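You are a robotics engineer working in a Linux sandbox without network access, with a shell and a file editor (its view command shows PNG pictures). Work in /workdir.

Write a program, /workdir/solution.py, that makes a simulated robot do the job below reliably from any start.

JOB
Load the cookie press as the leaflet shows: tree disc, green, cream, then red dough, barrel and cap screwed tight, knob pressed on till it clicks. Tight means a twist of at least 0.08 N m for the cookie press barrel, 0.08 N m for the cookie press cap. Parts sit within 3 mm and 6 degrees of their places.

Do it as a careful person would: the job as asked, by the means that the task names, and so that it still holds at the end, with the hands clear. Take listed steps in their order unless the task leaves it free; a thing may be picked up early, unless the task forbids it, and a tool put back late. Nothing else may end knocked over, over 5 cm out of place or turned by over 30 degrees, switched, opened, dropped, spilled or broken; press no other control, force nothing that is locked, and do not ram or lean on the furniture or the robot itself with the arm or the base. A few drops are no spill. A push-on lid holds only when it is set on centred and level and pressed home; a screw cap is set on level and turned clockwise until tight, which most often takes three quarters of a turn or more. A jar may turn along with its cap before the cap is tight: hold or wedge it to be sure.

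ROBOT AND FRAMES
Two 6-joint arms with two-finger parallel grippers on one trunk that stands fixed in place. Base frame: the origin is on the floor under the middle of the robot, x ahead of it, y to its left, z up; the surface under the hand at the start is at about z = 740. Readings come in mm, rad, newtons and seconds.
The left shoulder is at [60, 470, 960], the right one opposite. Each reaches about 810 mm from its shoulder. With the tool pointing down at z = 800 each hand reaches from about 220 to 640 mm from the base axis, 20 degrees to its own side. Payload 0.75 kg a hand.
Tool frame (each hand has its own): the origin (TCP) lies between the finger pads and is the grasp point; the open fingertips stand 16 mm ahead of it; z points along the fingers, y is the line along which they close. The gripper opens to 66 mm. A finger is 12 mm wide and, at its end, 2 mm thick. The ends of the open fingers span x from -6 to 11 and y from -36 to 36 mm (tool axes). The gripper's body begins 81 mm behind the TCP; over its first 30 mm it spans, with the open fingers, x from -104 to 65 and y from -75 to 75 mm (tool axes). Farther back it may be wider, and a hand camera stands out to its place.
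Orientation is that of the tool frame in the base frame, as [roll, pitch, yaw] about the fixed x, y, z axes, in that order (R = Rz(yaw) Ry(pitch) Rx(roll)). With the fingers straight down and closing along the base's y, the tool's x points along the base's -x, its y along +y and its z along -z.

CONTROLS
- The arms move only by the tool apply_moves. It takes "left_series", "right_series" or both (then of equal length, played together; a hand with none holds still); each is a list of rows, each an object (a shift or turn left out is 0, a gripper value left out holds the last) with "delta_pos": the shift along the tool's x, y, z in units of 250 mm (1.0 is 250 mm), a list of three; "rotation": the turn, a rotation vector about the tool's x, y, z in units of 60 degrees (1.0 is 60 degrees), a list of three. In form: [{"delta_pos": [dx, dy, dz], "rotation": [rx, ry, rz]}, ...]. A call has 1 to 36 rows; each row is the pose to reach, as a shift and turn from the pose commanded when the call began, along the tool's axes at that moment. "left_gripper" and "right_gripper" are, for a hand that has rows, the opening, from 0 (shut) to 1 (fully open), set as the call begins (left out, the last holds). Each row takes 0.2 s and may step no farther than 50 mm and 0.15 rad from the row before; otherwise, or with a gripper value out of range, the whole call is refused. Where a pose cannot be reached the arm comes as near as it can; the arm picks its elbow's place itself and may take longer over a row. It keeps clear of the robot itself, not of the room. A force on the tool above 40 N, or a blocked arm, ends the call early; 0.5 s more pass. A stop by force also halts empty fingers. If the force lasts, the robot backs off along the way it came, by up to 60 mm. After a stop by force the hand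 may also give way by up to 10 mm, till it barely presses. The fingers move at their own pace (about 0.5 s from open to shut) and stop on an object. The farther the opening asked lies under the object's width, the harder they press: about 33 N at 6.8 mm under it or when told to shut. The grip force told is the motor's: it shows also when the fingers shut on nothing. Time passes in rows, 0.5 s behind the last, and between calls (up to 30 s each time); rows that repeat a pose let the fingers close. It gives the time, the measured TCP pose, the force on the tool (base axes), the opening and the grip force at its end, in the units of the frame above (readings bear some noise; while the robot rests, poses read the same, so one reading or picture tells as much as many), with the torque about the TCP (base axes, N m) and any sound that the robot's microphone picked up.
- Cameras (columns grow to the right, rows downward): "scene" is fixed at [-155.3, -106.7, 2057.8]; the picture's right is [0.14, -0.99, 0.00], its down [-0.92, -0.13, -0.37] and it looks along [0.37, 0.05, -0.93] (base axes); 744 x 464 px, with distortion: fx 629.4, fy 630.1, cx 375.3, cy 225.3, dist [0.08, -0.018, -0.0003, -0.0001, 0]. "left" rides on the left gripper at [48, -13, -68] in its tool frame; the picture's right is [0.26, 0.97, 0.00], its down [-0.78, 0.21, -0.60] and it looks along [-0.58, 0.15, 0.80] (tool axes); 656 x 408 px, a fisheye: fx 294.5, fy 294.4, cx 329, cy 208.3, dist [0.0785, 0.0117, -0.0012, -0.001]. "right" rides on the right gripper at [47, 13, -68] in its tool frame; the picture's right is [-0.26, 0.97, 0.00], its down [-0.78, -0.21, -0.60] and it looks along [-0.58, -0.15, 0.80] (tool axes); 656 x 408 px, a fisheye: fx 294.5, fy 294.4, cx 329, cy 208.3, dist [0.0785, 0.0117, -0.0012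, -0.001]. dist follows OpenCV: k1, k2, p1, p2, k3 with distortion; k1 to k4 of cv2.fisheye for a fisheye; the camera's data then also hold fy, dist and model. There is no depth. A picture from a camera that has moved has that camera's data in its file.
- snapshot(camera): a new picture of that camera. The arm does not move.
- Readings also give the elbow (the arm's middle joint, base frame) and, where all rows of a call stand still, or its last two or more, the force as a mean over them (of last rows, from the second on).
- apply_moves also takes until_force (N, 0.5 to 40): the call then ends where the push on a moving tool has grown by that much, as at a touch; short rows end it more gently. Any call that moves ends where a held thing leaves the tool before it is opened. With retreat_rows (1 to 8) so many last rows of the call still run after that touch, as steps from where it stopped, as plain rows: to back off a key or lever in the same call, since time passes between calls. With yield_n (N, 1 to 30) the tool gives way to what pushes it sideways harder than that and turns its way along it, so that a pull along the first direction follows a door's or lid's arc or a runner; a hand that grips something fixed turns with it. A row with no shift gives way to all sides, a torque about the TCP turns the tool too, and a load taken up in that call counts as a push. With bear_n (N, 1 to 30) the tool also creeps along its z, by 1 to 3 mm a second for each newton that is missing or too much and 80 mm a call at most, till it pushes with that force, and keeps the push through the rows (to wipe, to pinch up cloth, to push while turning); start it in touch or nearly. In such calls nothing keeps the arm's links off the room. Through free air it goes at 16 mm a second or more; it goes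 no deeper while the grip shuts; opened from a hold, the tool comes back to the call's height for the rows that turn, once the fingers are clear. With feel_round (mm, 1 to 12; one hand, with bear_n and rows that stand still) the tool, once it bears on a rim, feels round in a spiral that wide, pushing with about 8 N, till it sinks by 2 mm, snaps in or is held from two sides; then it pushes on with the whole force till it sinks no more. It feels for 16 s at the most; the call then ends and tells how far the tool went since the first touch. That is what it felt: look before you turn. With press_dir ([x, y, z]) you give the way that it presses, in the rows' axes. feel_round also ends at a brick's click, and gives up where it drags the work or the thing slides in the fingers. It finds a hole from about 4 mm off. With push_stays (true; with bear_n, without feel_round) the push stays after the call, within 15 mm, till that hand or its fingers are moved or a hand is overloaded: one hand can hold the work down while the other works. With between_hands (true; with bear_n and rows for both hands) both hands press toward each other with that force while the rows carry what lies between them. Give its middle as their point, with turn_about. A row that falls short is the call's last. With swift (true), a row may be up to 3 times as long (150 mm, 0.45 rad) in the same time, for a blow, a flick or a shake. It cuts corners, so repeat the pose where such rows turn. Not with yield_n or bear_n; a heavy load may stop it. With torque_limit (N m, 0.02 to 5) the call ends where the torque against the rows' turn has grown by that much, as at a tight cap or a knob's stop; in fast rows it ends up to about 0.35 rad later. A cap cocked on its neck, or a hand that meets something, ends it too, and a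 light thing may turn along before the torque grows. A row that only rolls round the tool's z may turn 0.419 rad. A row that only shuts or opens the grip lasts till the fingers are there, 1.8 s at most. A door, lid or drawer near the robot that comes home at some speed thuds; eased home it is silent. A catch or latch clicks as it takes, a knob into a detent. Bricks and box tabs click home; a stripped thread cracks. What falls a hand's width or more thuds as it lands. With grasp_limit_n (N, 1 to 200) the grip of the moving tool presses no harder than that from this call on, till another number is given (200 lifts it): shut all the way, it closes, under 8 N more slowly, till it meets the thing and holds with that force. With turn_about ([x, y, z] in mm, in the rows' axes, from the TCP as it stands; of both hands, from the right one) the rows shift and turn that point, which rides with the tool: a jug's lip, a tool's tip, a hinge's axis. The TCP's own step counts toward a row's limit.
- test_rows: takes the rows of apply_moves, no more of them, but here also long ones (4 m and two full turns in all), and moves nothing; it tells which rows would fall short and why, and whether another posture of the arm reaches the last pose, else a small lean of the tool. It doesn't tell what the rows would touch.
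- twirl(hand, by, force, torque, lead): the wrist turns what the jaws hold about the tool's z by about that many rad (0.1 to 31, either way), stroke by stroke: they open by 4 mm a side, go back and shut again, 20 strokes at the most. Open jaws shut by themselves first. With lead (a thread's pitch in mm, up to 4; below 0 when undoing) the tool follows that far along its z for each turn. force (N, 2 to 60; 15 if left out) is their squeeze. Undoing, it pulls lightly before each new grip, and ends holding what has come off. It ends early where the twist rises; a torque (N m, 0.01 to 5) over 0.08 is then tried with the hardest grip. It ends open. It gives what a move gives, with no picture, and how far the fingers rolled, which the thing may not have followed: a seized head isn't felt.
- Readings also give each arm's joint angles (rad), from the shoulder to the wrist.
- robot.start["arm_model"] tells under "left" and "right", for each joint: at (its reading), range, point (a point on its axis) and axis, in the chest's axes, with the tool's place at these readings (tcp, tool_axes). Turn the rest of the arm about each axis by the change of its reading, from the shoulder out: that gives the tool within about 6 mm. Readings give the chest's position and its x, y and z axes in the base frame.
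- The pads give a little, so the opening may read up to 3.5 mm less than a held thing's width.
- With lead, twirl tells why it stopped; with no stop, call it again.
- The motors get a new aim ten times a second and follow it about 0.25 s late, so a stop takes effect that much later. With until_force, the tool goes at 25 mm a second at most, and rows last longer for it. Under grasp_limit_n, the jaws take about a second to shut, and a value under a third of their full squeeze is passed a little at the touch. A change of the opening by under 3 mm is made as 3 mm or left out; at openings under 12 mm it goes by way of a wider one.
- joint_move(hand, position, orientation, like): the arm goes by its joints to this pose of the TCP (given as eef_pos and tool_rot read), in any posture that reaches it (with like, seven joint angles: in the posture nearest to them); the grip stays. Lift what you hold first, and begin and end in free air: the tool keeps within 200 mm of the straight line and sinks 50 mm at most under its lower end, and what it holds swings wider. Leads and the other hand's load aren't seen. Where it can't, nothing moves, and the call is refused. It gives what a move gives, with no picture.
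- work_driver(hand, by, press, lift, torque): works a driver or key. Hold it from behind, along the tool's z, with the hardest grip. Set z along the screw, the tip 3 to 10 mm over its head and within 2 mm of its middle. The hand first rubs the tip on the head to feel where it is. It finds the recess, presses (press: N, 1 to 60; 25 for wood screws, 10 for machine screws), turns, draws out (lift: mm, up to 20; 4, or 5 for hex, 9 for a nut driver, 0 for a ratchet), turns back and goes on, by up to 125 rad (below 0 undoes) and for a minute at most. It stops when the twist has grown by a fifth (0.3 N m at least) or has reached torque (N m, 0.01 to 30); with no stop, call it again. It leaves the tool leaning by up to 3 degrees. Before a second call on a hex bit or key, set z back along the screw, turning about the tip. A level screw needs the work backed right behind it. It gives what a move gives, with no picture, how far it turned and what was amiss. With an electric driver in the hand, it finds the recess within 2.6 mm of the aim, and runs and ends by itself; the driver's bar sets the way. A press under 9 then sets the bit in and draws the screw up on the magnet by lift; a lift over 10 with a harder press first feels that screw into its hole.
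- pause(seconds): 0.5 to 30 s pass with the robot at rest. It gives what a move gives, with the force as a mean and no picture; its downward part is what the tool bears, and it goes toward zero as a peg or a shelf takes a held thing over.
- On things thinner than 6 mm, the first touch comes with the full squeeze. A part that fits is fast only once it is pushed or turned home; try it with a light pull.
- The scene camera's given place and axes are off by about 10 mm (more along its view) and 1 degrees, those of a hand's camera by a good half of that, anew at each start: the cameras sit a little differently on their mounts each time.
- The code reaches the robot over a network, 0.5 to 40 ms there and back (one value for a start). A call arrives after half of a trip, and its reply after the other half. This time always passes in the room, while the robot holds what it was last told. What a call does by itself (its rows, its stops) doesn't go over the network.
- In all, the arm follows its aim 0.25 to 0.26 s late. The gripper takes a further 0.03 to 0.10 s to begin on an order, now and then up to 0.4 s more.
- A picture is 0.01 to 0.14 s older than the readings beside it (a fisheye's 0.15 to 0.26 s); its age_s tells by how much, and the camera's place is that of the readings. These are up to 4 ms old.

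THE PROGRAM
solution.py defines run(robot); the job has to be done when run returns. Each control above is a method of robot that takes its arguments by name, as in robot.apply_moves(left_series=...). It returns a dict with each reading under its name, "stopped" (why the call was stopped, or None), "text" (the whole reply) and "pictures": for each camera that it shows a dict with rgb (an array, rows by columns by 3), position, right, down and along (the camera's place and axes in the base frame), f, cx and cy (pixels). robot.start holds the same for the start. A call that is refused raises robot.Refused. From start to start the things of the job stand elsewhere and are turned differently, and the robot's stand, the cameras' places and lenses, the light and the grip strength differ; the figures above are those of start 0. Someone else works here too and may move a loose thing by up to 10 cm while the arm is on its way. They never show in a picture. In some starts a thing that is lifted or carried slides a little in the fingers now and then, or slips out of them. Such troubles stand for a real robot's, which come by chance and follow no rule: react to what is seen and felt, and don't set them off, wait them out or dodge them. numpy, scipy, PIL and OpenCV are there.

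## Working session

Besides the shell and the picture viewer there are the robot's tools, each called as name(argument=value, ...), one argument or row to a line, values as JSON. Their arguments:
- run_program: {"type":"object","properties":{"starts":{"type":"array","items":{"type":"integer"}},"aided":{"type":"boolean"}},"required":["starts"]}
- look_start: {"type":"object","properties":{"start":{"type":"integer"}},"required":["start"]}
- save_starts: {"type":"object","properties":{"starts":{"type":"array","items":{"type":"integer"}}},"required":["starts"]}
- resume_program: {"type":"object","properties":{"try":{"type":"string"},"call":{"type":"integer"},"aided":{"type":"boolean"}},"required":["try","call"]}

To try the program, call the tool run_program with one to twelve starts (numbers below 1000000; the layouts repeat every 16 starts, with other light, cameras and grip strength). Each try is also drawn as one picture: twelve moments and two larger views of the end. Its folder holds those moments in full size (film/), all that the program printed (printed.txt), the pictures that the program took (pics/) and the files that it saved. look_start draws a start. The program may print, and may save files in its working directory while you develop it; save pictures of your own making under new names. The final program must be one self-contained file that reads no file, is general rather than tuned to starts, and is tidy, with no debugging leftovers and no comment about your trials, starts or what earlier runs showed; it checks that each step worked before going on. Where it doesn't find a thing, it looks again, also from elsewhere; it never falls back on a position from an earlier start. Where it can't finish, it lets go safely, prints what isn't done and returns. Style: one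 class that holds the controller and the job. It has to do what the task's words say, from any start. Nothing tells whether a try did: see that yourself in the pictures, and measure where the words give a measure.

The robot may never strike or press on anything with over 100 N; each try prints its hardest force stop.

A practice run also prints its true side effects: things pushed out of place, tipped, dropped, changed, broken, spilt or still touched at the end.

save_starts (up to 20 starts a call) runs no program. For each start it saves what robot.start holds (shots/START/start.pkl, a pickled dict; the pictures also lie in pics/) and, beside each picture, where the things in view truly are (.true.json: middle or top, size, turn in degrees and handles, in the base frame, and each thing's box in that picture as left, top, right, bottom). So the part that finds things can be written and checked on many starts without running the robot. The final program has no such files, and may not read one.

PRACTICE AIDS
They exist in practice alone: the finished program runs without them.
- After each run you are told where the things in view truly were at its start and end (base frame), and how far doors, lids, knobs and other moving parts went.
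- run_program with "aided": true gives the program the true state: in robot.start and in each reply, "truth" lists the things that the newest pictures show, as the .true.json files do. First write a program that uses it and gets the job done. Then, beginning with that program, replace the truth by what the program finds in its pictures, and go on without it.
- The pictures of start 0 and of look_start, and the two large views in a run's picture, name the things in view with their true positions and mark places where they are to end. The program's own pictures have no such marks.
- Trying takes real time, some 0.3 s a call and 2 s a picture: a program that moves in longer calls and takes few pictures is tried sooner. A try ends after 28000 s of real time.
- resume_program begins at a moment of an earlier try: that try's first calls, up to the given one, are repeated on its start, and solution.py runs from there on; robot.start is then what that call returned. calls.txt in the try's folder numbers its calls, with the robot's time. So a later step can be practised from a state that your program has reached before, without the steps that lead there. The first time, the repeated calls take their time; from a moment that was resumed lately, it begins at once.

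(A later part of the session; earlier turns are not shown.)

View /tmp/m0.png

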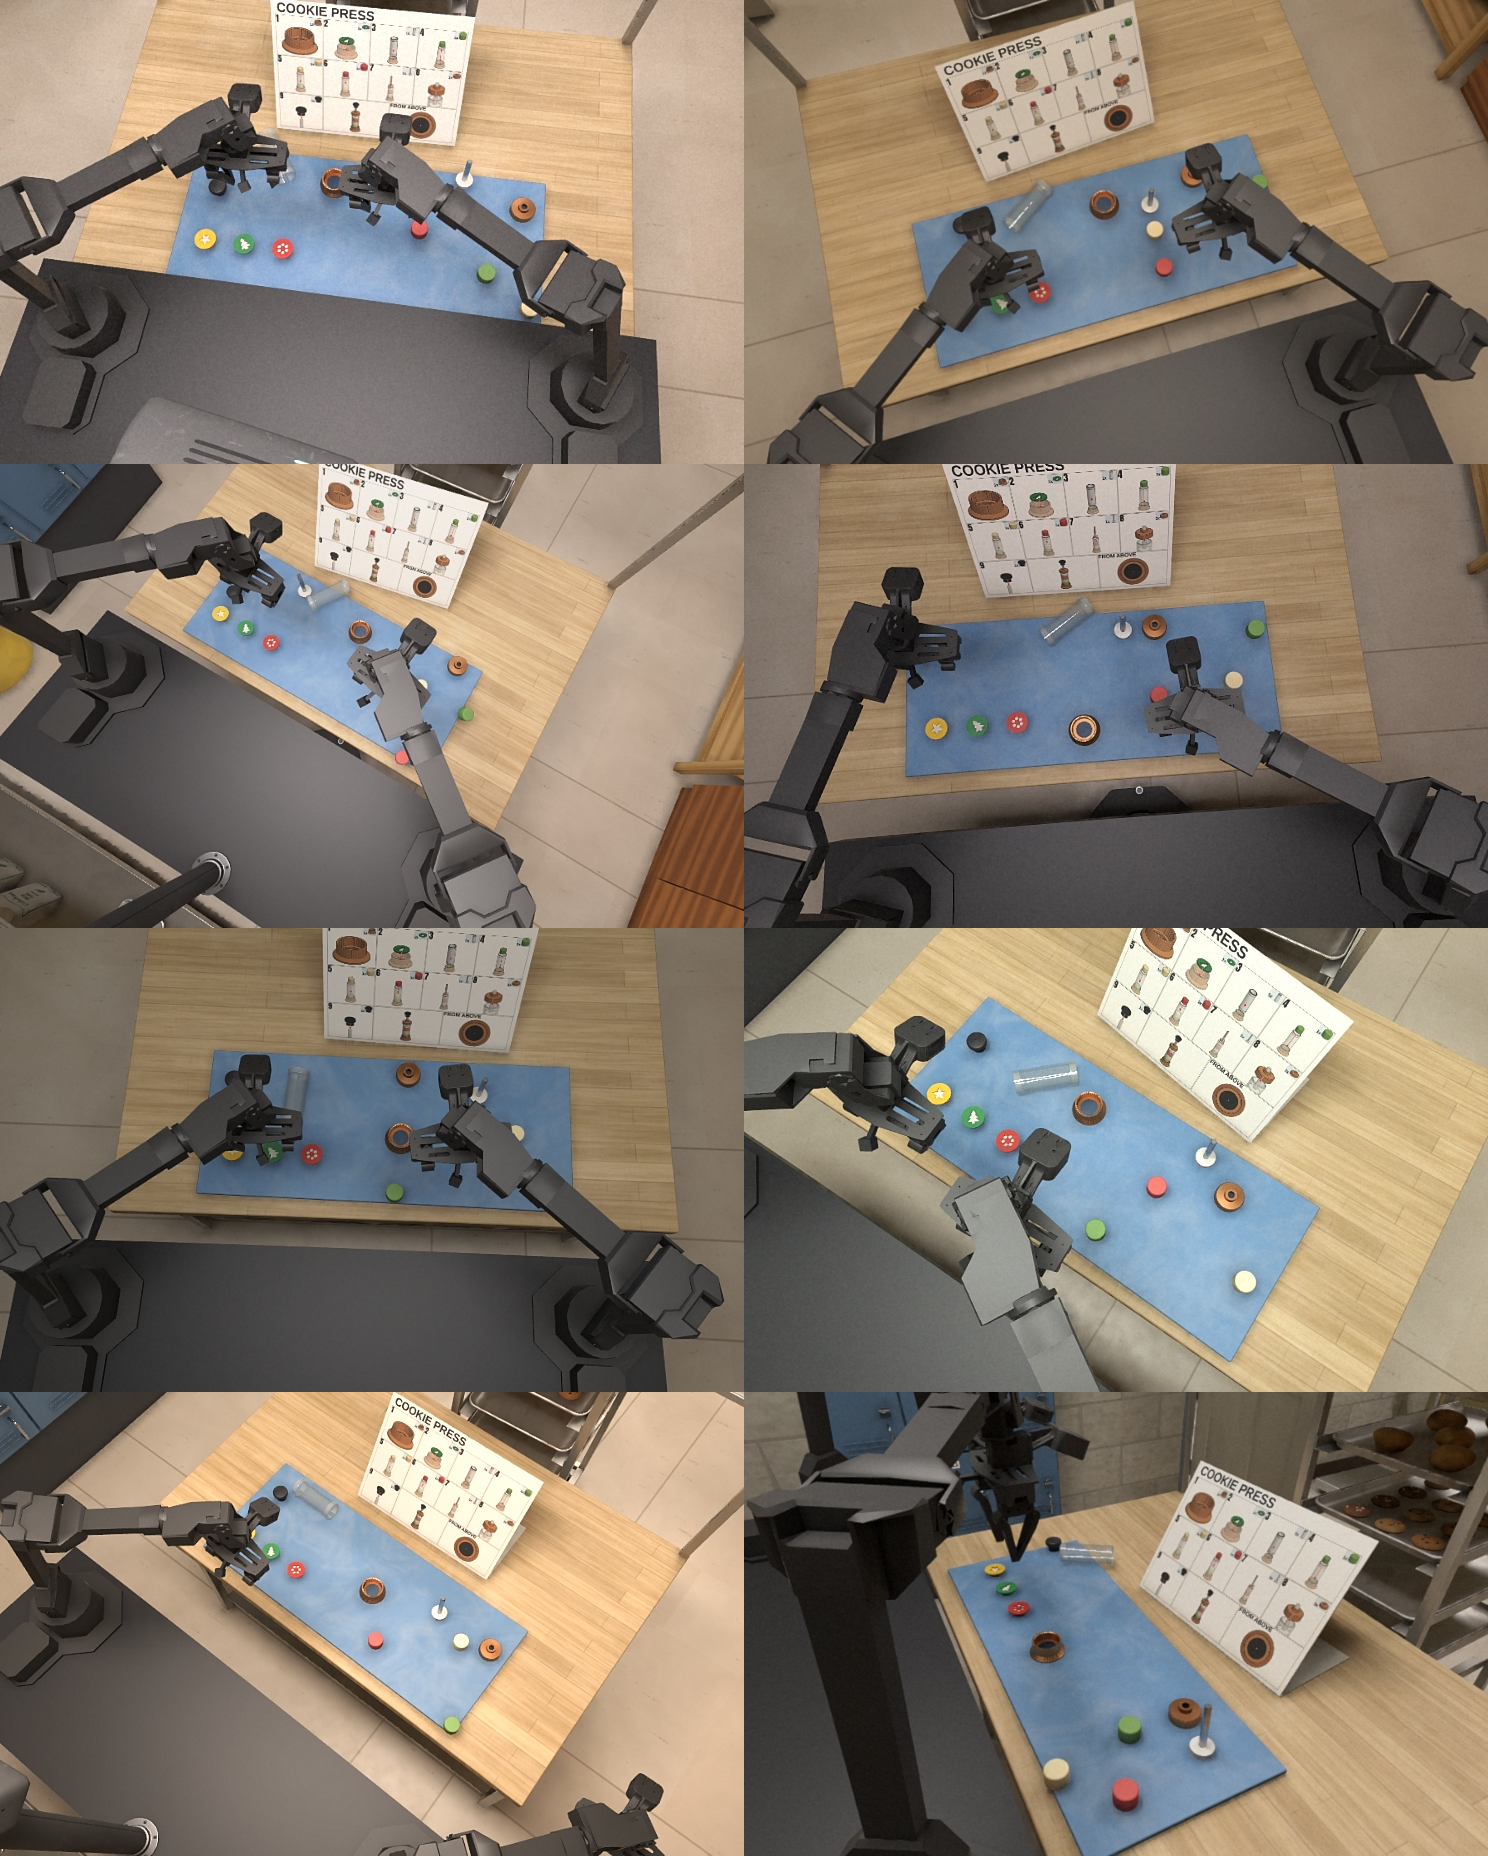

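View /tmp/m1.png

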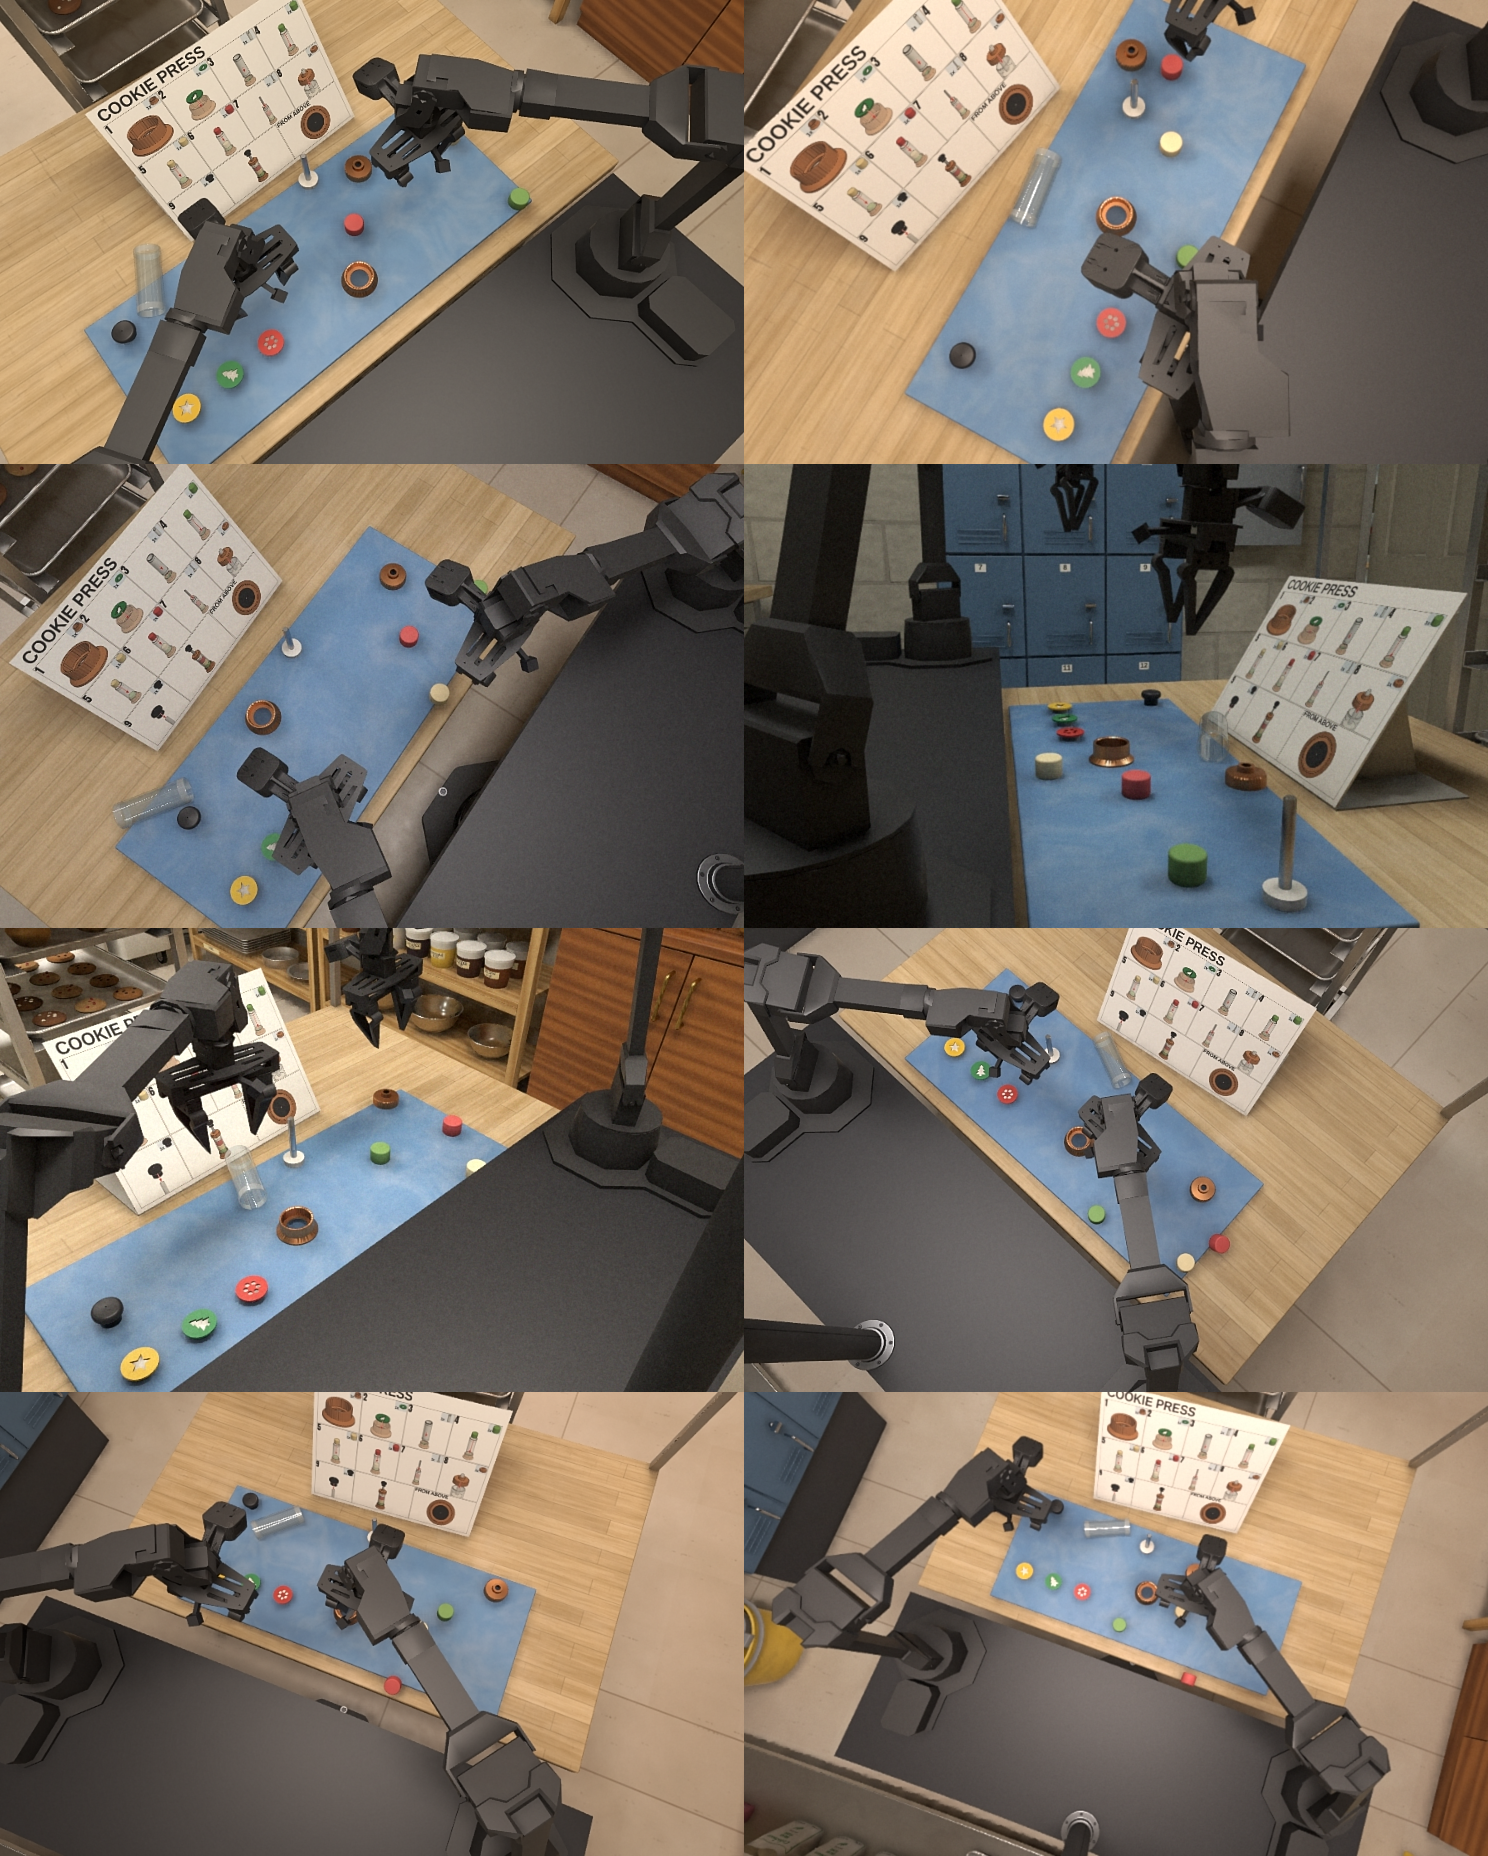

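```bash
cd /workdir; cat > /tmp/tab.py <<'E'
import json,pickle,numpy as np
names={}
for s in range(16):
    T={}
    for c in ['scene','left','right']:
        for t in json.load(open(f'shots/{s}/pics/000_{c}.true.json'))['things']:
            T[t['name']]=t
    for n,t in T.items(): names.setdefault(n,{})[s]=t
for n,v in names.items():
    print(n)
    for s,t in v.items(): print('   ',s,t['centre'],t['size'],t['yaw'],t['tilt'],t['foot_top_z'], {k:x for k,x in t.items() if k not in('name','centre','size','yaw','tilt','foot_top_z','box')} or '')
for s in range(16):
    d=pickle.load(open(f'shots/{s}/start.pkl','rb'))
    print(s,d['left_eef_pos'],d['right_eef_pos'],d['chest position'],d['pictures']['scene']['position'],[ (c,p['rgb'].shape,p['f']) for c,p in d['pictures'].items()], d['arm_model']['left']['point'][1])
E
python3 /tmp/tab.py | sed 's/\.0//g'
```

```text
cookie press foot
    0 [456, 66, 764] [68, 68, 28] 44 0 [750, 778] 
    1 [541, -127, 764] [68, 68, 28] -162 0 [750, 778] 
    2 [488, 27, 764] [68, 68, 28] -141 0 [750, 778] 
    3 [359, 119, 764] [68, 68, 28] 10 0 [750, 778] 
    4 [427, -113, 764] [68, 68, 28] -41 0 [750, 778] 
    5 [575, 32, 764] [68, 68, 28] -140 0 [750, 778] 
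    6 [556, -15, 764] [68, 68, 28] -56 0 [750, 778] 
    7 [343, -5, 764] [68, 68, 28] -112 0 [750, 778] 
    8 [332, -131, 764] [68, 68, 28] -153 0 [750, 778] 
    9 [447, -76, 764] [68, 68, 28] 46 0 [750, 778] 
    10 [589, 210, 764] [68, 68, 28] -155 0 [750, 778] 
    11 [333, 47, 764] [68, 68, 28] 103 0 [750, 778] 
    12 [340, -17, 764] [68, 68, 28] 153 0 [750, 778] 
    13 [362, 20, 764] [68, 68, 28] 38 0 [750, 778] 
    14 [401, -5, 764] [68, 68, 28] 116 0 [750, 778] 
    15 [394, 41, 764] [68, 68, 28] 158 0 [750, 778] 
tree disc
    0 [284, 237, 761] [46, 46, 3] -50 0 [760, 763] 
    1 [385, 145, 761] [46, 46, 3] -50 0 [760, 763] 
    2 [330, 312, 761] [46, 46, 3] -50 0 [760, 763] 
    3 [385, 345, 761] [46, 46, 3] -50 0 [760, 763] 
    4 [384, 161, 761] [46, 46, 3] -51 0 [760, 763] 
    5 [432, 208, 761] [46, 46, 3] -52 0 [760, 763] 
    6 [481, 259, 761] [46, 46, 3] -50 0 [760, 763] 
    7 [335, 224, 761] [46, 46, 3] -50 0 [760, 763] 
    8 [338, 148, 761] [46, 46, 3] -50 0 [760, 763] 
    9 [371, 168, 761] [46, 46, 3] -50 0 [760, 763] 
    10 [421, 383, 761] [46, 46, 3] -48 0 [760, 763] 
    11 [285, 245, 761] [46, 46, 3] -50 0 [760, 763] 
    12 [285, 195, 761] [46, 46, 3] -50 0 [760, 763] 
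    13 [328, 298, 761] [46, 46, 3] -49 0 [760, 763] 
    14 [381, 239, 761] [46, 46, 3] -50 0 [760, 763] 
    15 [335, 295, 761] [46, 46, 3] -50 0 [760, 763] 
chilled green dough
    0 [286, -287, 764] [37, 36, 28] 69 0 [750, 778] 
    1 [489, -477, 764] [37, 36, 28] 46 0 [750, 778] 
    2 [430, -345, 760] [37, 36, 28] -175 26 [739, 781] 
    3 [550, -268, 764] [37, 36, 28] -81 0 [750, 778] 
    4 [305, -104, 764] [37, 36, 28] -150 0 [750, 778] 
    5 [379, -116, 764] [37, 36, 28] 22 0 [750, 778] 
    6 [396, -372, 764] [37, 36, 28] 73 0 [750, 778] 
    7 [386, -258, 764] [37, 36, 28] 16 0 [750, 778] 
    8 [262, -471, 764] [37, 36, 28] -85 0 [750, 778] 
    9 [311, -67, 764] [37, 36, 28] -112 0 [750, 778] 
    10 [398, -252, 764] [37, 36, 28] 13 0 [750, 778] 
    11 [344, -299, 764] [37, 36, 28] -24 0 [750, 778] 
    12 [377, -244, 764] [37, 36, 28] -1 0 [750, 778] 
    13 [267, -125, 764] [37, 36, 28] 118 0 [750, 778] 
    14 [479, -221, 764] [37, 36, 28] -7 0 [750, 778] 
    15 [283, 82, 764] [37, 36, 28] 51 0 [750, 778] 
chilled cream dough
    0 [223, -379, 764] [37, 36, 28] 76 0 [750, 778] 
    1 [448, -218, 764] [37, 36, 28] 7 0 [750, 778] 
    2 [433, -201, 764] [37, 36, 28] -13 0 [750, 778] 
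    3 [439, -207, 764] [37, 36, 28] 99 0 [750, 778] 
    4 [442, -358, 764] [37, 36, 28] 119 0 [750, 778] 
    5 [447, -387, 764] [37, 36, 28] 101 0 [750, 778] 
    6 [577, -272, 764] [37, 36, 28] -4 0 [750, 778] 
    7 [252, -285, 764] [37, 36, 28] 116 0 [750, 778] 
    8 [453, -469, 764] [37, 36, 28] 166 0 [750, 778] 
    9 [423, -228, 764] [37, 36, 28] 149 0 [750, 778] 
    10 [339, -22, 764] [37, 36, 28] -166 0 [750, 778] 
    11 [236, -2, 764] [37, 36, 28] 25 0 [750, 778] 
    12 [222, -334, 764] [37, 36, 28] 57 0 [750, 778] 
    13 [321, -330, 764] [37, 36, 28] -13 0 [750, 778] 
    14 [417, -180, 764] [37, 36, 28] 37 0 [750, 778] 
    15 [376, -65, 764] [37, 36, 28] 6 0 [750, 778] 
chilled red dough
    0 [367, -135, 764] [37, 36, 28] -33 0 [750, 778] 
    1 [362, -213, 764] [37, 36, 28] -130 0 [750, 778] 
    2 [239, -252, 764] [37, 36, 28] -160 0 [750, 778] 
    3 [419, -46, 764] [37, 36, 28] -64 0 [750, 778] 
    4 [460, -294, 764] [37, 36, 28] 37 0 [750, 778] 
    5 [509, -166, 764] [37, 36, 28] -62 0 [750, 778] 
    6 [452, -105, 764] [37, 36, 28] 127 0 [750, 778] 
    7 [326, -360, 764] [37, 36, 28] 61 0 [750, 778] 
    8 [421, -190, 764] [37, 36, 28] 83 0 [750, 778] 
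    9 [485, -357, 764] [37, 36, 28] 78 0 [750, 778] 
    10 [455, -87, 764] [37, 36, 28] 76 0 [750, 778] 
    11 [340, -90, 764] [37, 36, 28] -118 0 [750, 778] 
    12 [341, -409, 764] [37, 36, 28] -5 0 [750, 778] 
    13 [402, -355, 760] [37, 36, 28] -40 31 [735, 786] 
    14 [276, -167, 760] [37, 36, 28] -117 28 [736, 784] 
    15 [210, -142, 758] [37, 36, 28] 89 90 [736, 781] 
cookie press plunger
    0 [502, -222, 800] [39, 38, 100] -163 0 [750, 850] 
    1 [511, -226, 800] [39, 38, 100] 125 0 [750, 850] 
    2 [513, 231, 800] [39, 38, 100] -108 0 [750, 850] 
    3 [573, 20, 800] [39, 38, 100] -17 0 [750, 850] 
    4 [532, -282, 800] [39, 38, 100] -106 0 [750, 850] 
    5 [613, -213, 800] [39, 38, 100] -110 0 [750, 850] 
    6 [611, -184, 800] [39, 38, 100] 151 0 [750, 850] 
    7 [473, -334, 800] [39, 38, 100] 105 0 [750, 850] 
    8 [558, -182, 800] [39, 38, 100] -22 0 [750, 850] 
    9 [511, -263, 800] [39, 38, 100] -151 0 [750, 850] 
    10 [631, 67, 800] [39, 38, 100] -158 0 [750, 850] 
    11 [419, -351, 800] [39, 38, 100] 86 0 [750, 850] 
    12 [480, -122, 800] [39, 38, 100] 98 0 [750, 850] 
    13 [466, 212, 800] [39, 38, 100] 23 0 [750, 850] 
    14 [602, 4, 800] [39, 38, 100] 103 0 [750, 850] 
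    15 [517, 85, 800] [39, 38, 100] -69 0 [750, 850] 
cookie press barrel
    0 [499, 208, 772] [46, 45, 125] 123 90 [750, 795] 
    1 [579, 38, 772] [46, 45, 125] -143 90 [750, 795] 
    2 [534, 161, 772] [46, 45, 125] -122 90 [750, 795] 
    3 [599, 142, 772] [46, 45, 125] -145 90 [750, 795] 
    4 [507, 120, 772] [46, 45, 125] -95 90 [750, 795] 
    5 [576, 136, 772] [46, 45, 125] -136 90 [750, 795] 
    6 [668, 265, 772] [46, 45, 125] -1 90 [750, 795] 
    7 [547, 265, 772] [46, 45, 125] 58 90 [750, 795] 
    8 [568, 166, 772] [46, 45, 125] 64 90 [750, 795] 
    9 [585, -54, 772] [46, 45, 125] -172 90 [750, 795] 
    10 [639, 444, 772] [46, 45, 125] 148 90 [750, 795] 
    11 [499, 69, 772] [46, 45, 125] 160 90 [750, 795] 
    12 [485, -20, 772] [46, 45, 125] 67 90 [750, 795] 
    13 [550, 98, 772] [46, 45, 125] -24 90 [750, 795] 
    14 [547, 242, 772] [46, 45, 125] -136 90 [750, 795] 
    15 [525, 206, 772] [46, 45, 125] -156 90 [750, 795] 
cookie press cap
    0 [447, -356, 763] [55, 55, 26] 107 0 [750, 776] 
    1 [552, -341, 763] [55, 55, 26] 77 0 [750, 776] 
    2 [540, -262, 763] [55, 55, 26] -151 0 [750, 776] 
    3 [575, -50, 763] [55, 55, 26] -91 0 [750, 776] 
    4 [575, -126, 763] [55, 55, 26] -81 0 [750, 776] 
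    5 [570, -290, 763] [55, 55, 26] 92 0 [750, 776] 
    6 [608, -339, 763] [55, 55, 26] -86 0 [750, 776] 
    7 [488, -262, 763] [55, 55, 26] -153 0 [750, 776] 
    8 [515, -274, 763] [55, 55, 26] 47 0 [750, 776] 
    9 [560, -348, 763] [55, 55, 26] -175 0 [750, 776] 
    10 [559, -181, 763] [55, 55, 26] -123 0 [750, 776] 
    11 [494, -77, 763] [55, 55, 26] 118 0 [750, 776] 
    12 [504, -388, 763] [55, 55, 26] 93 0 [750, 776] 
    13 [468, -252, 763] [55, 55, 26] -83 0 [750, 776] 
    14 [576, -315, 763] [55, 55, 26] 51 0 [750, 776] 
    15 [490, -67, 763] [55, 55, 26] 88 0 [750, 776] 
cookie press knob
    0 [405, 321, 764] [40, 40, 29] -21 0 [750, 779] 
    1 [577, 189, 764] [40, 40, 29] 23 0 [750, 779] 
    2 [402, 398, 764] [40, 40, 29] 15 0 [750, 779] 
    3 [556, 465, 764] [40, 40, 29] 106 0 [750, 779] 
    4 [544, 256, 764] [40, 40, 29] -41 0 [750, 779] 
    5 [565, 299, 764] [40, 40, 29] -178 0 [750, 779] 
    6 [625, 351, 764] [40, 40, 29] 96 0 [750, 779] 
    7 [497, 357, 764] [40, 40, 29] -38 0 [750, 779] 
    8 [513, 248, 764] [40, 40, 29] -16 0 [750, 779] 
    9 [550, 233, 764] [40, 40, 29] -158 0 [750, 779] 
    10 [573, 430, 764] [40, 40, 29] 177 0 [750, 779] 
    11 [470, 356, 764] [40, 40, 29] -177 0 [750, 779] 
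    12 [383, 274, 764] [40, 40, 29] -50 0 [750, 779] 
    13 [522, 378, 764] [40, 40, 29] 144 0 [750, 779] 
    14 [578, 332, 764] [40, 40, 29] -71 0 [750, 779] 
    15 [535, 360, 764] [40, 40, 29] -174 0 [750, 779] 
flower disc
    0 [285, 152, 761] [46, 46, 3] -50 0 [760, 763] 
    1 [385, 60, 761] [46, 46, 3] -50 0 [760, 763] 
    2 [330, 227, 761] [46, 46, 3] -50 0 [760, 763] 
    3 [385, 260, 761] [46, 46, 3] -50 0 [760, 763] 
    4 [383, 76, 761] [46, 46, 3] -51 0 [760, 763] 
    5 [430, 123, 761] [46, 46, 3] -52 0 [760, 763] 
    6 [480, 174, 761] [46, 46, 3] -50 0 [760, 763] 
    7 [335, 139, 761] [46, 46, 3] -50 0 [760, 763] 
    8 [338, 63, 761] [46, 46, 3] -50 0 [760, 763] 
    9 [372, 83, 761] [46, 46, 3] -50 0 [760, 763] 
    10 [423, 298, 761] [46, 46, 3] -48 0 [760, 763] 
    11 [285, 160, 761] [46, 46, 3] -50 0 [760, 763] 
    12 [285, 110, 761] [46, 46, 3] -50 0 [760, 763] 
    13 [329, 213, 761] [46, 46, 3] -49 0 [760, 763] 
    14 [381, 154, 761] [46, 46, 3] -50 0 [760, 763] 
    15 [335, 210, 761] [46, 46, 3] -50 0 [760, 763] 
blue work board
    0 [356, -7, 750] [800, 330, 20] -90 0 [740, 760] 
    1 [455, -100, 750] [800, 330, 20] -90 0 [740, 760] 
    2 [400, 67, 750] [800, 330, 20] -90 0 [740, 760] 
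    3 [455, 100, 750] [800, 330, 20] -90 0 [740, 760] 
    4 [451, -85, 750] [800, 330, 20] -91 0 [740, 760] 
    5 [496, -39, 750] [800, 330, 20] -92 0 [740, 760] 
    6 [549, 14, 750] [800, 330, 20] -90 0 [740, 760] 
    7 [405, -20, 750] [800, 330, 20] -90 0 [740, 760] 
    8 [409, -97, 750] [800, 330, 20] -90 0 [740, 760] 
    9 [443, -77, 750] [800, 330, 20] -90 0 [740, 760] 
    10 [498, 140, 750] [800, 330, 20] -88 0 [740, 760] 
    11 [355, 0, 750] [800, 330, 20] -90 0 [740, 760] 
    12 [355, -50, 750] [800, 330, 20] -90 0 [740, 760] 
    13 [402, 55, 750] [800, 330, 20] -89 0 [740, 760] 
    14 [452, -6, 750] [800, 330, 20] -90 0 [740, 760] 
    15 [405, 50, 750] [800, 330, 20] -90 0 [740, 760] 
star disc
    0 [283, 322, 761] [46, 46, 3] -50 0 [760, 763] 
    1 [385, 230, 761] [46, 46, 3] -50 0 [760, 763] 
    2 [330, 397, 761] [46, 46, 3] -50 0 [760, 763] 
    3 [385, 430, 761] [46, 46, 3] -50 0 [760, 763] 
    4 [386, 246, 761] [46, 46, 3] -51 0 [760, 763] 
    5 [434, 293, 761] [46, 46, 3] -52 0 [760, 763] 
    6 [481, 344, 761] [46, 46, 3] -50 0 [760, 763] 
    7 [335, 309, 761] [46, 46, 3] -50 0 [760, 763] 
    8 [337, 233, 761] [46, 46, 3] -50 0 [760, 763] 
    9 [371, 253, 761] [46, 46, 3] -50 0 [760, 763] 
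    10 [419, 468, 761] [46, 46, 3] -48 0 [760, 763] 
    11 [285, 330, 761] [46, 46, 3] -50 0 [760, 763] 
    12 [285, 280, 761] [46, 46, 3] -50 0 [760, 763] 
    13 [326, 383, 761] [46, 46, 3] -49 0 [760, 763] 
    14 [381, 324, 761] [46, 46, 3] -50 0 [760, 763] 
    15 [335, 380, 761] [46, 46, 3] -50 0 [760, 763] 
cookie press leaflet
    2 [738, 69, 873] [420, 193, 265] -79 0 [740, 1005] 
    3 [772, 113, 873] [420, 193, 265] -90 0 [740, 1005] 
    8 [707, -135, 873] [420, 193, 265] -86 0 [740, 1005] 
    11 [662, 54, 873] [420, 193, 265] -87 0 [740, 1005] 
    12 [662, -56, 873] [420, 193, 265] -86 0 [740, 1005] 
    15 [719, 78, 873] [420, 193, 265] -85 0 [740, 1005] 
0 [308.1, 173.5, 1060] [277.7, -77.4, 1065.7] [-0, -0.1, 959.9] [-155.3 -106.7 2057.8] [('scene', (464, 744, 3), 629.4), ('right', (408, 656, 3), 294.5), ('left', (408, 656, 3), 294.5)] [60, 470, 0]
1 [340.5, 92.7, 1024.6] [322.4, -266.4, 1097.5] [-0, 0.1, 960] [  87.2  -33.2 2091.9] [('scene', (464, 744, 3), 629.4), ('right', (408, 656, 3), 294.5), ('left', (408, 656, 3), 294.5)] [60, 470, 0]
2 [368.2, 197.4, 1031.2] [315.4, -158.1, 1069] [0, 0.1, 960.3] [ 167.6 -206.8 1796.8] [('scene', (464, 744, 3), 379), ('right', (408, 656, 3), 294.5), ('left', (408, 656, 3), 294.5)] [60, 470, 0]
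3 [462.7, 353.3, 1001.3] [341.2, -84.9, 966.8] [0.1, -0, 960.2] [ 236.1   34.7 1814.7] [('scene', (464, 744, 3), 491.9), ('right', (408, 656, 3), 294.5), ('left', (408, 656, 3), 294.5)] [60, 470, 0]
4 [328.9, 128.5, 1010.1] [296.3, -192.2, 1086.3] [-0, 0.1, 960] [  31.5  -67.7 2082.4] [('scene', (464, 744, 3), 629.4), ('right', (408, 656, 3), 294.5), ('left', (408, 656, 3), 294.5)] [60, 470, 0]
5 [318.3, 152.5, 1025.5] [278.5, -75.2, 1049.2] [-0.1, 0.1, 960.1] [ 251.9 -224.7 1740.9] [('scene', (464, 744, 3), 534.1), ('right', (408, 656, 3), 294.5), ('left', (408, 656, 3), 294.5)] [60, 470, 0]
6 [322.8, 142.5, 1048.4] [333, -707.5, 987.2] [-0.1, -0.1, 960] [  42.3 -409.  2221.3] [('scene', (464, 744, 3), 626.8), ('right', (408, 656, 3), 294.5), ('left', (408, 656, 3), 294.5)] [60, 470, 0]
7 [321.1, 147.8, 1029] [259.8, -125.3, 1074.6] [0.1, -0, 959.9] [ 103.3 -750.3 1408.9] [('scene', (464, 744, 3), 527.9), ('right', (408, 656, 3), 294.5), ('left', (408, 656, 3), 294.5)] [60, 470, 0]
8 [350.2, 36, 966.1] [331.5, -254.6, 1047.8] [-0, 0, 960.1] [  30.5   61.8 1801. ] [('scene', (464, 744, 3), 592.3), ('right', (408, 656, 3), 294.5), ('left', (408, 656, 3), 294.5)] [60, 470, 0]
9 [277.8, 79.1, 1081.8] [432.3, -283.3, 1028.5] [-0.1, 0.2, 960.1] [ 307.3  161.  1750.3] [('scene', (464, 744, 3), 624.9), ('right', (408, 656, 3), 294.5), ('left', (408, 656, 3), 294.5)] [60, 470, 0]
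10 [345.9, 303, 996.6] [288.3, -15, 1055] [0.2, -0.1, 960] [ 261.2  331.2 1821.9] [('scene', (464, 744, 3), 572.1), ('right', (408, 656, 3), 294.5), ('left', (408, 656, 3), 294.5)] [60, 470, 0]
11 [299.7, 187.5, 1097.8] [380.1, -170.3, 988] [-0.2, -0.1, 959.9] [ 169.  -832.5 1066.4] [('scene', (464, 744, 3), 629.4), ('right', (408, 656, 3), 294.5), ('left', (408, 656, 3), 294.5)] [60, 470, 0]
12 [345.9, 66.3, 990.6] [396.1, -271.7, 997.9] [0, -0.1, 960] [-210.8  388.7 1446.4] [('scene', (464, 744, 3), 606.2), ('right', (408, 656, 3), 294.5), ('left', (408, 656, 3), 294.5)] [60, 470, 0]
13 [326.3, 135.1, 1032.5] [334.1, -112.3, 1023.2] [0.2, -0.2, 960] [  82.4 -324.8 2101.4] [('scene', (464, 744, 3), 629.4), ('right', (408, 656, 3), 294.5), ('left', (408, 656, 3), 294.5)] [60, 470, 0]
14 [260.4, 125.6, 1085.9] [342.1, -84.8, 1014.7] [-0.2, -0, 960.1] [ 141.9 -198.  1789.4] [('scene', (464, 744, 3), 443.5), ('right', (408, 656, 3), 294.5), ('left', (408, 656, 3), 294.5)] [60, 470, 0]
15 [407.3, 346.7, 997] [349.1, -48.2, 996.4] [-0.1, 0.2, 960.1] [ 189.9   42.7 1786.1] [('scene', (464, 744, 3), 380.8), ('right', (408, 656, 3), 294.5), ('left', (408, 656, 3), 294.5)] [60, 470, 0]
```

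```bash
cd /workdir; cat > solution.py <<'E'
import numpy as np, os, sys, time, pickle
from scipy.spatial.transform import Rotation as Rot

def pose(r,h):
    return np.array(r[h+'_eef_pos'],float), Rot.from_euler('xyz',r[h+'_tool_rot']).as_matrix()

def run(robot):
    print(os.getcwd(), sys.version, [a for a in dir(robot) if not a.startswith('_')])
    r=robot.start
    print(r.keys())
    print(r.get('truth'))
    def move(h,p,R,grip=None,**kw):
        nonlocal r
        p0,R0=pose(r,h)
        d=R0.T@(np.array(p)-p0); w=Rot.from_matrix(R0.T@R).as_rotvec()
        n=int(max(1,np.ceil(np.linalg.norm(d)/30),np.ceil(np.linalg.norm(w)/0.12)))
        rows=[dict(delta_pos=list(d*(i+1)/n/250),rotation=list(w*(i+1)/n/np.radians(60))) for i in range(n)]
        rows+=[rows[-1]]*2
        a={h+'_series':rows}
        if grip is not None: a[h+'_gripper']=grip
        t=time.time()
        r=robot.apply_moves(**a,**kw)
        print('MOVE',h,p,n,'real',time.time()-t, list(r['pictures'].keys()))
        print(r['text'])
    def down(yaw): return Rot.from_euler('z',yaw).as_matrix()@np.diag([-1.,1,-1])
    move('right',[330,-300,1000],down(0))
    move('left',[456,66,900],down(0))
    move('left',[456,66,900],down(0))
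    s=robot.snapshot(camera='left'); print(s['text'], s.keys(), s.get('truth'))
    move('left',[456,66,820],down(0))
    s=robot.snapshot(camera='left')
    move('left',[456,66,900],down(0))
    move('left',[499,208,880],down(0))
    s=robot.snapshot(camera='left')
    move('left',[499,208,830],down(0))
    s=robot.snapshot(camera='left')
    move('left',[405,321,830],down(0))
    s=robot.snapshot(camera='left')
    move('left',[284,237,810],down(0))
    s=robot.snapshot(camera='left')
    move('right',[447,-356,820],down(0))
    s=robot.snapshot(camera='right')
    move('right',[447,-356,900],down(0))
    move('right',[502,-222,900],down(0))
    s=robot.snapshot(camera='right')
    move('right',[367,-135,900],down(0))
    move('right',[367,-135,820],down(0))
    s=robot.snapshot(camera='right')
    s=robot.snapshot(camera='scene')
    print(robot.test_rows(right_series=[dict(delta_pos=[-1,1,0])])['text'])
E
```

```text
(no output)
```

run_program(
  starts=[0],
  aided=true,
)

```text
start 0: the program ran to its end; ended at 26 s after 25 calls; force stops 0; side effects: none; picture: runs/002_start0/film.png
truly, at the start (base frame, mm): cookie press foot middle [456.0, 66.0, 764.0], turned 44.0 degrees; tree disc middle [284.0, 237.0, 761.0], turned -50.0 degrees; chilled green dough middle [286.0, -287.0, 764.0], turned 69.0 degrees; chilled cream dough middle [223.0, -379.0, 764.0], turned 76.0 degrees; chilled red dough middle [367.0, -135.0, 764.0], turned -33.0 degrees; cookie press plunger middle [502.0, -222.0, 800.0], turned -163.0 degrees; cookie press barrel middle [499.0, 208.0, 772.0], turned 123.0 degrees; cookie press cap middle [447.0, -356.0, 763.0], turned 107.0 degrees; cookie press knob middle [405.0, 321.0, 764.0], turned -21.0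 degrees; flower disc middle [285.0, 152.0, 761.0], turned -50.0 degrees; blue work board middle [356.0, -7.0, 750.0], turned -90.0 degrees; star disc middle [283.0, 322.0, 761.0], turned -50.0 degrees
truly, at the end (base frame, mm): cookie press foot middle [456.0, 66.0, 764.0], turned 44.0 degrees; tree disc middle [284.0, 237.0, 761.0], turned -50.0 degrees; chilled green dough middle [286.0, -287.0, 764.0], turned 69.0 degrees; chilled cream dough middle [223.0, -379.0, 764.0], turned 76.0 degrees; chilled red dough middle [367.0, -135.0, 764.0], turned -33.0 degrees; cookie press plunger middle [502.0, -222.0, 800.0], turned -163.0 degrees; cookie press barrel middle [499.0, 208.0, 772.0], turned 123.0 degrees; cookie press cap middle [447.0, -356.0, 763.0], turned 107.0 degrees; cookie press knob middle [405.0, 321.0, 764.0], turned -21.0 degrees; flower disc middle [285.0, 152.0, 761.0], turned -50.0 degrees; star disc middle [283.0, 322.0, 761.0], turned -50.0 degrees; blue work board middle [356.0, -7.0, 750.0], turned -90.0 degrees; cookie press leaflet middle [685.0, 18.0, 873.0], turned -89.0 degrees
eft_elbow: [146.8, 379.0, 1238.9]
right_eef_pos: [506.1, -221.8, 909.6]
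right_tool_rot: [3.138, 0.021, 3.136]
right_wrist_force: [-13.3, -8.1, -1.9]
right_mean force: [-11.71, -6.35, -1.35]
right_wrist_torque: [0.18, -0.26, 0.01]
right_width: 65.9
right_grip_force: 0.1
right_joint angles: [0.51, 0.581, 0.0, 1.222, -0.007, 1.319, 0.517]
right_elbow: [247.1, -365.0, 1178.0]
right joints allow a turn about the tool's z of: [2.443, -3.491]
chest position: [-0.0, -0.1, 959.9]
chest axes: [[1.0, 0.0, 0.0], [0.0, 1.0, 0.0], [0.0, 0.0, 1.0]]
MOVE right [367, -135, 900] 6 real 1.472151517868042 []
time_s: 24.8
left_eef_pos: [284.4, 239.6, 812.9]
left_tool_rot: [3.131, 0.007, -3.138]
left_wrist_force: [4.4, -3.6, -2.2]
left_mean force: [4.47, -4.15, -3.6]
left_wrist_torque: [0.11, 0.21, 0.05]
left_width: 65.9
left_grip_force: 0.0
left_joint angles: [0.806, 0.225, 0.0, 2.199, -0.019, 0.719, 0.824]
left_elbow: [146.9, 380.0, 1239.0]
right_eef_pos: [365.6, -136.8, 891.4]
right_tool_rot: [-3.122, -0.005, -3.135]
right_wrist_force: [9.5, 10.4, -1.2]
right_mean force: [9.73, 10.53, -1.37]
right_wrist_torque: [-0.22, 0.2, 0.03]
right_width: 65.9
right_grip_force: 0.0
right_joint angles: [0.833, 0.431, 0.0, 1.539, -0.009, 1.189, 0.827]
right_elbow: [181.1, -336.8, 1207.9]
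right joints allow a turn about the tool's z of: [2.094, -3.84]
chest position: [-0.0, -0.1, 959.9]
chest axes: [[1.0, 0.0, 0.0], [0.0, 1.0, 0.0], [0.0, 0.0, 1.0]]
MOVE right [367, -135, 820] 3 real 1.0774486064910889 []
time_s: 26.4
left_eef_pos: [284.2, 239.7, 812.8]
left_tool_rot: [3.131, 0.007, -3.138]
left_wrist_force: [4.3, -3.7, -2.5]
left_mean force: [4.04, -3.56, -3.11]
left_wrist_torque: [0.08, 0.16, 0.03]
left_width: 65.9
left_grip_force: 0.0
left_joint angles: [0.806, 0.225, 0.0, 2.201, -0.019, 0.719, 0.824]
left_elbow: [146.9, 380.0, 1239.0]
right_eef_pos: [370.4, -130.6, 833.2]
right_tool_rot: [3.124, 0.016, 3.136]
right_wrist_force: [1.4, 1.1, 4.8]
right_mean force: [1.68, 1.86, 3.71]
right_wrist_torque: [-0.27, 0.17, 0.09]
right_width: 65.9
right_grip_force: 0.2
right_joint angles: [0.829, 0.518, 0.0, 1.607, 0.002, 0.993, 0.833]
right_elbow: [195.0, -322.2, 1191.2]
right joints allow a turn about the tool's z of: [2.094, -3.84]
chest position: [-0.0, -0.1, 959.9]
chest axes: [[1.0, 0.0, 0.0], [0.0, 1.0, 0.0], [0.0, 0.0, 1.0]]
right hand would fall short: row 1 (row 1: joint 2 at its end (1 is at the shoulder); short by 209.0 mm and 0.0 rad; no clear posture reaches the last pose from here)
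```

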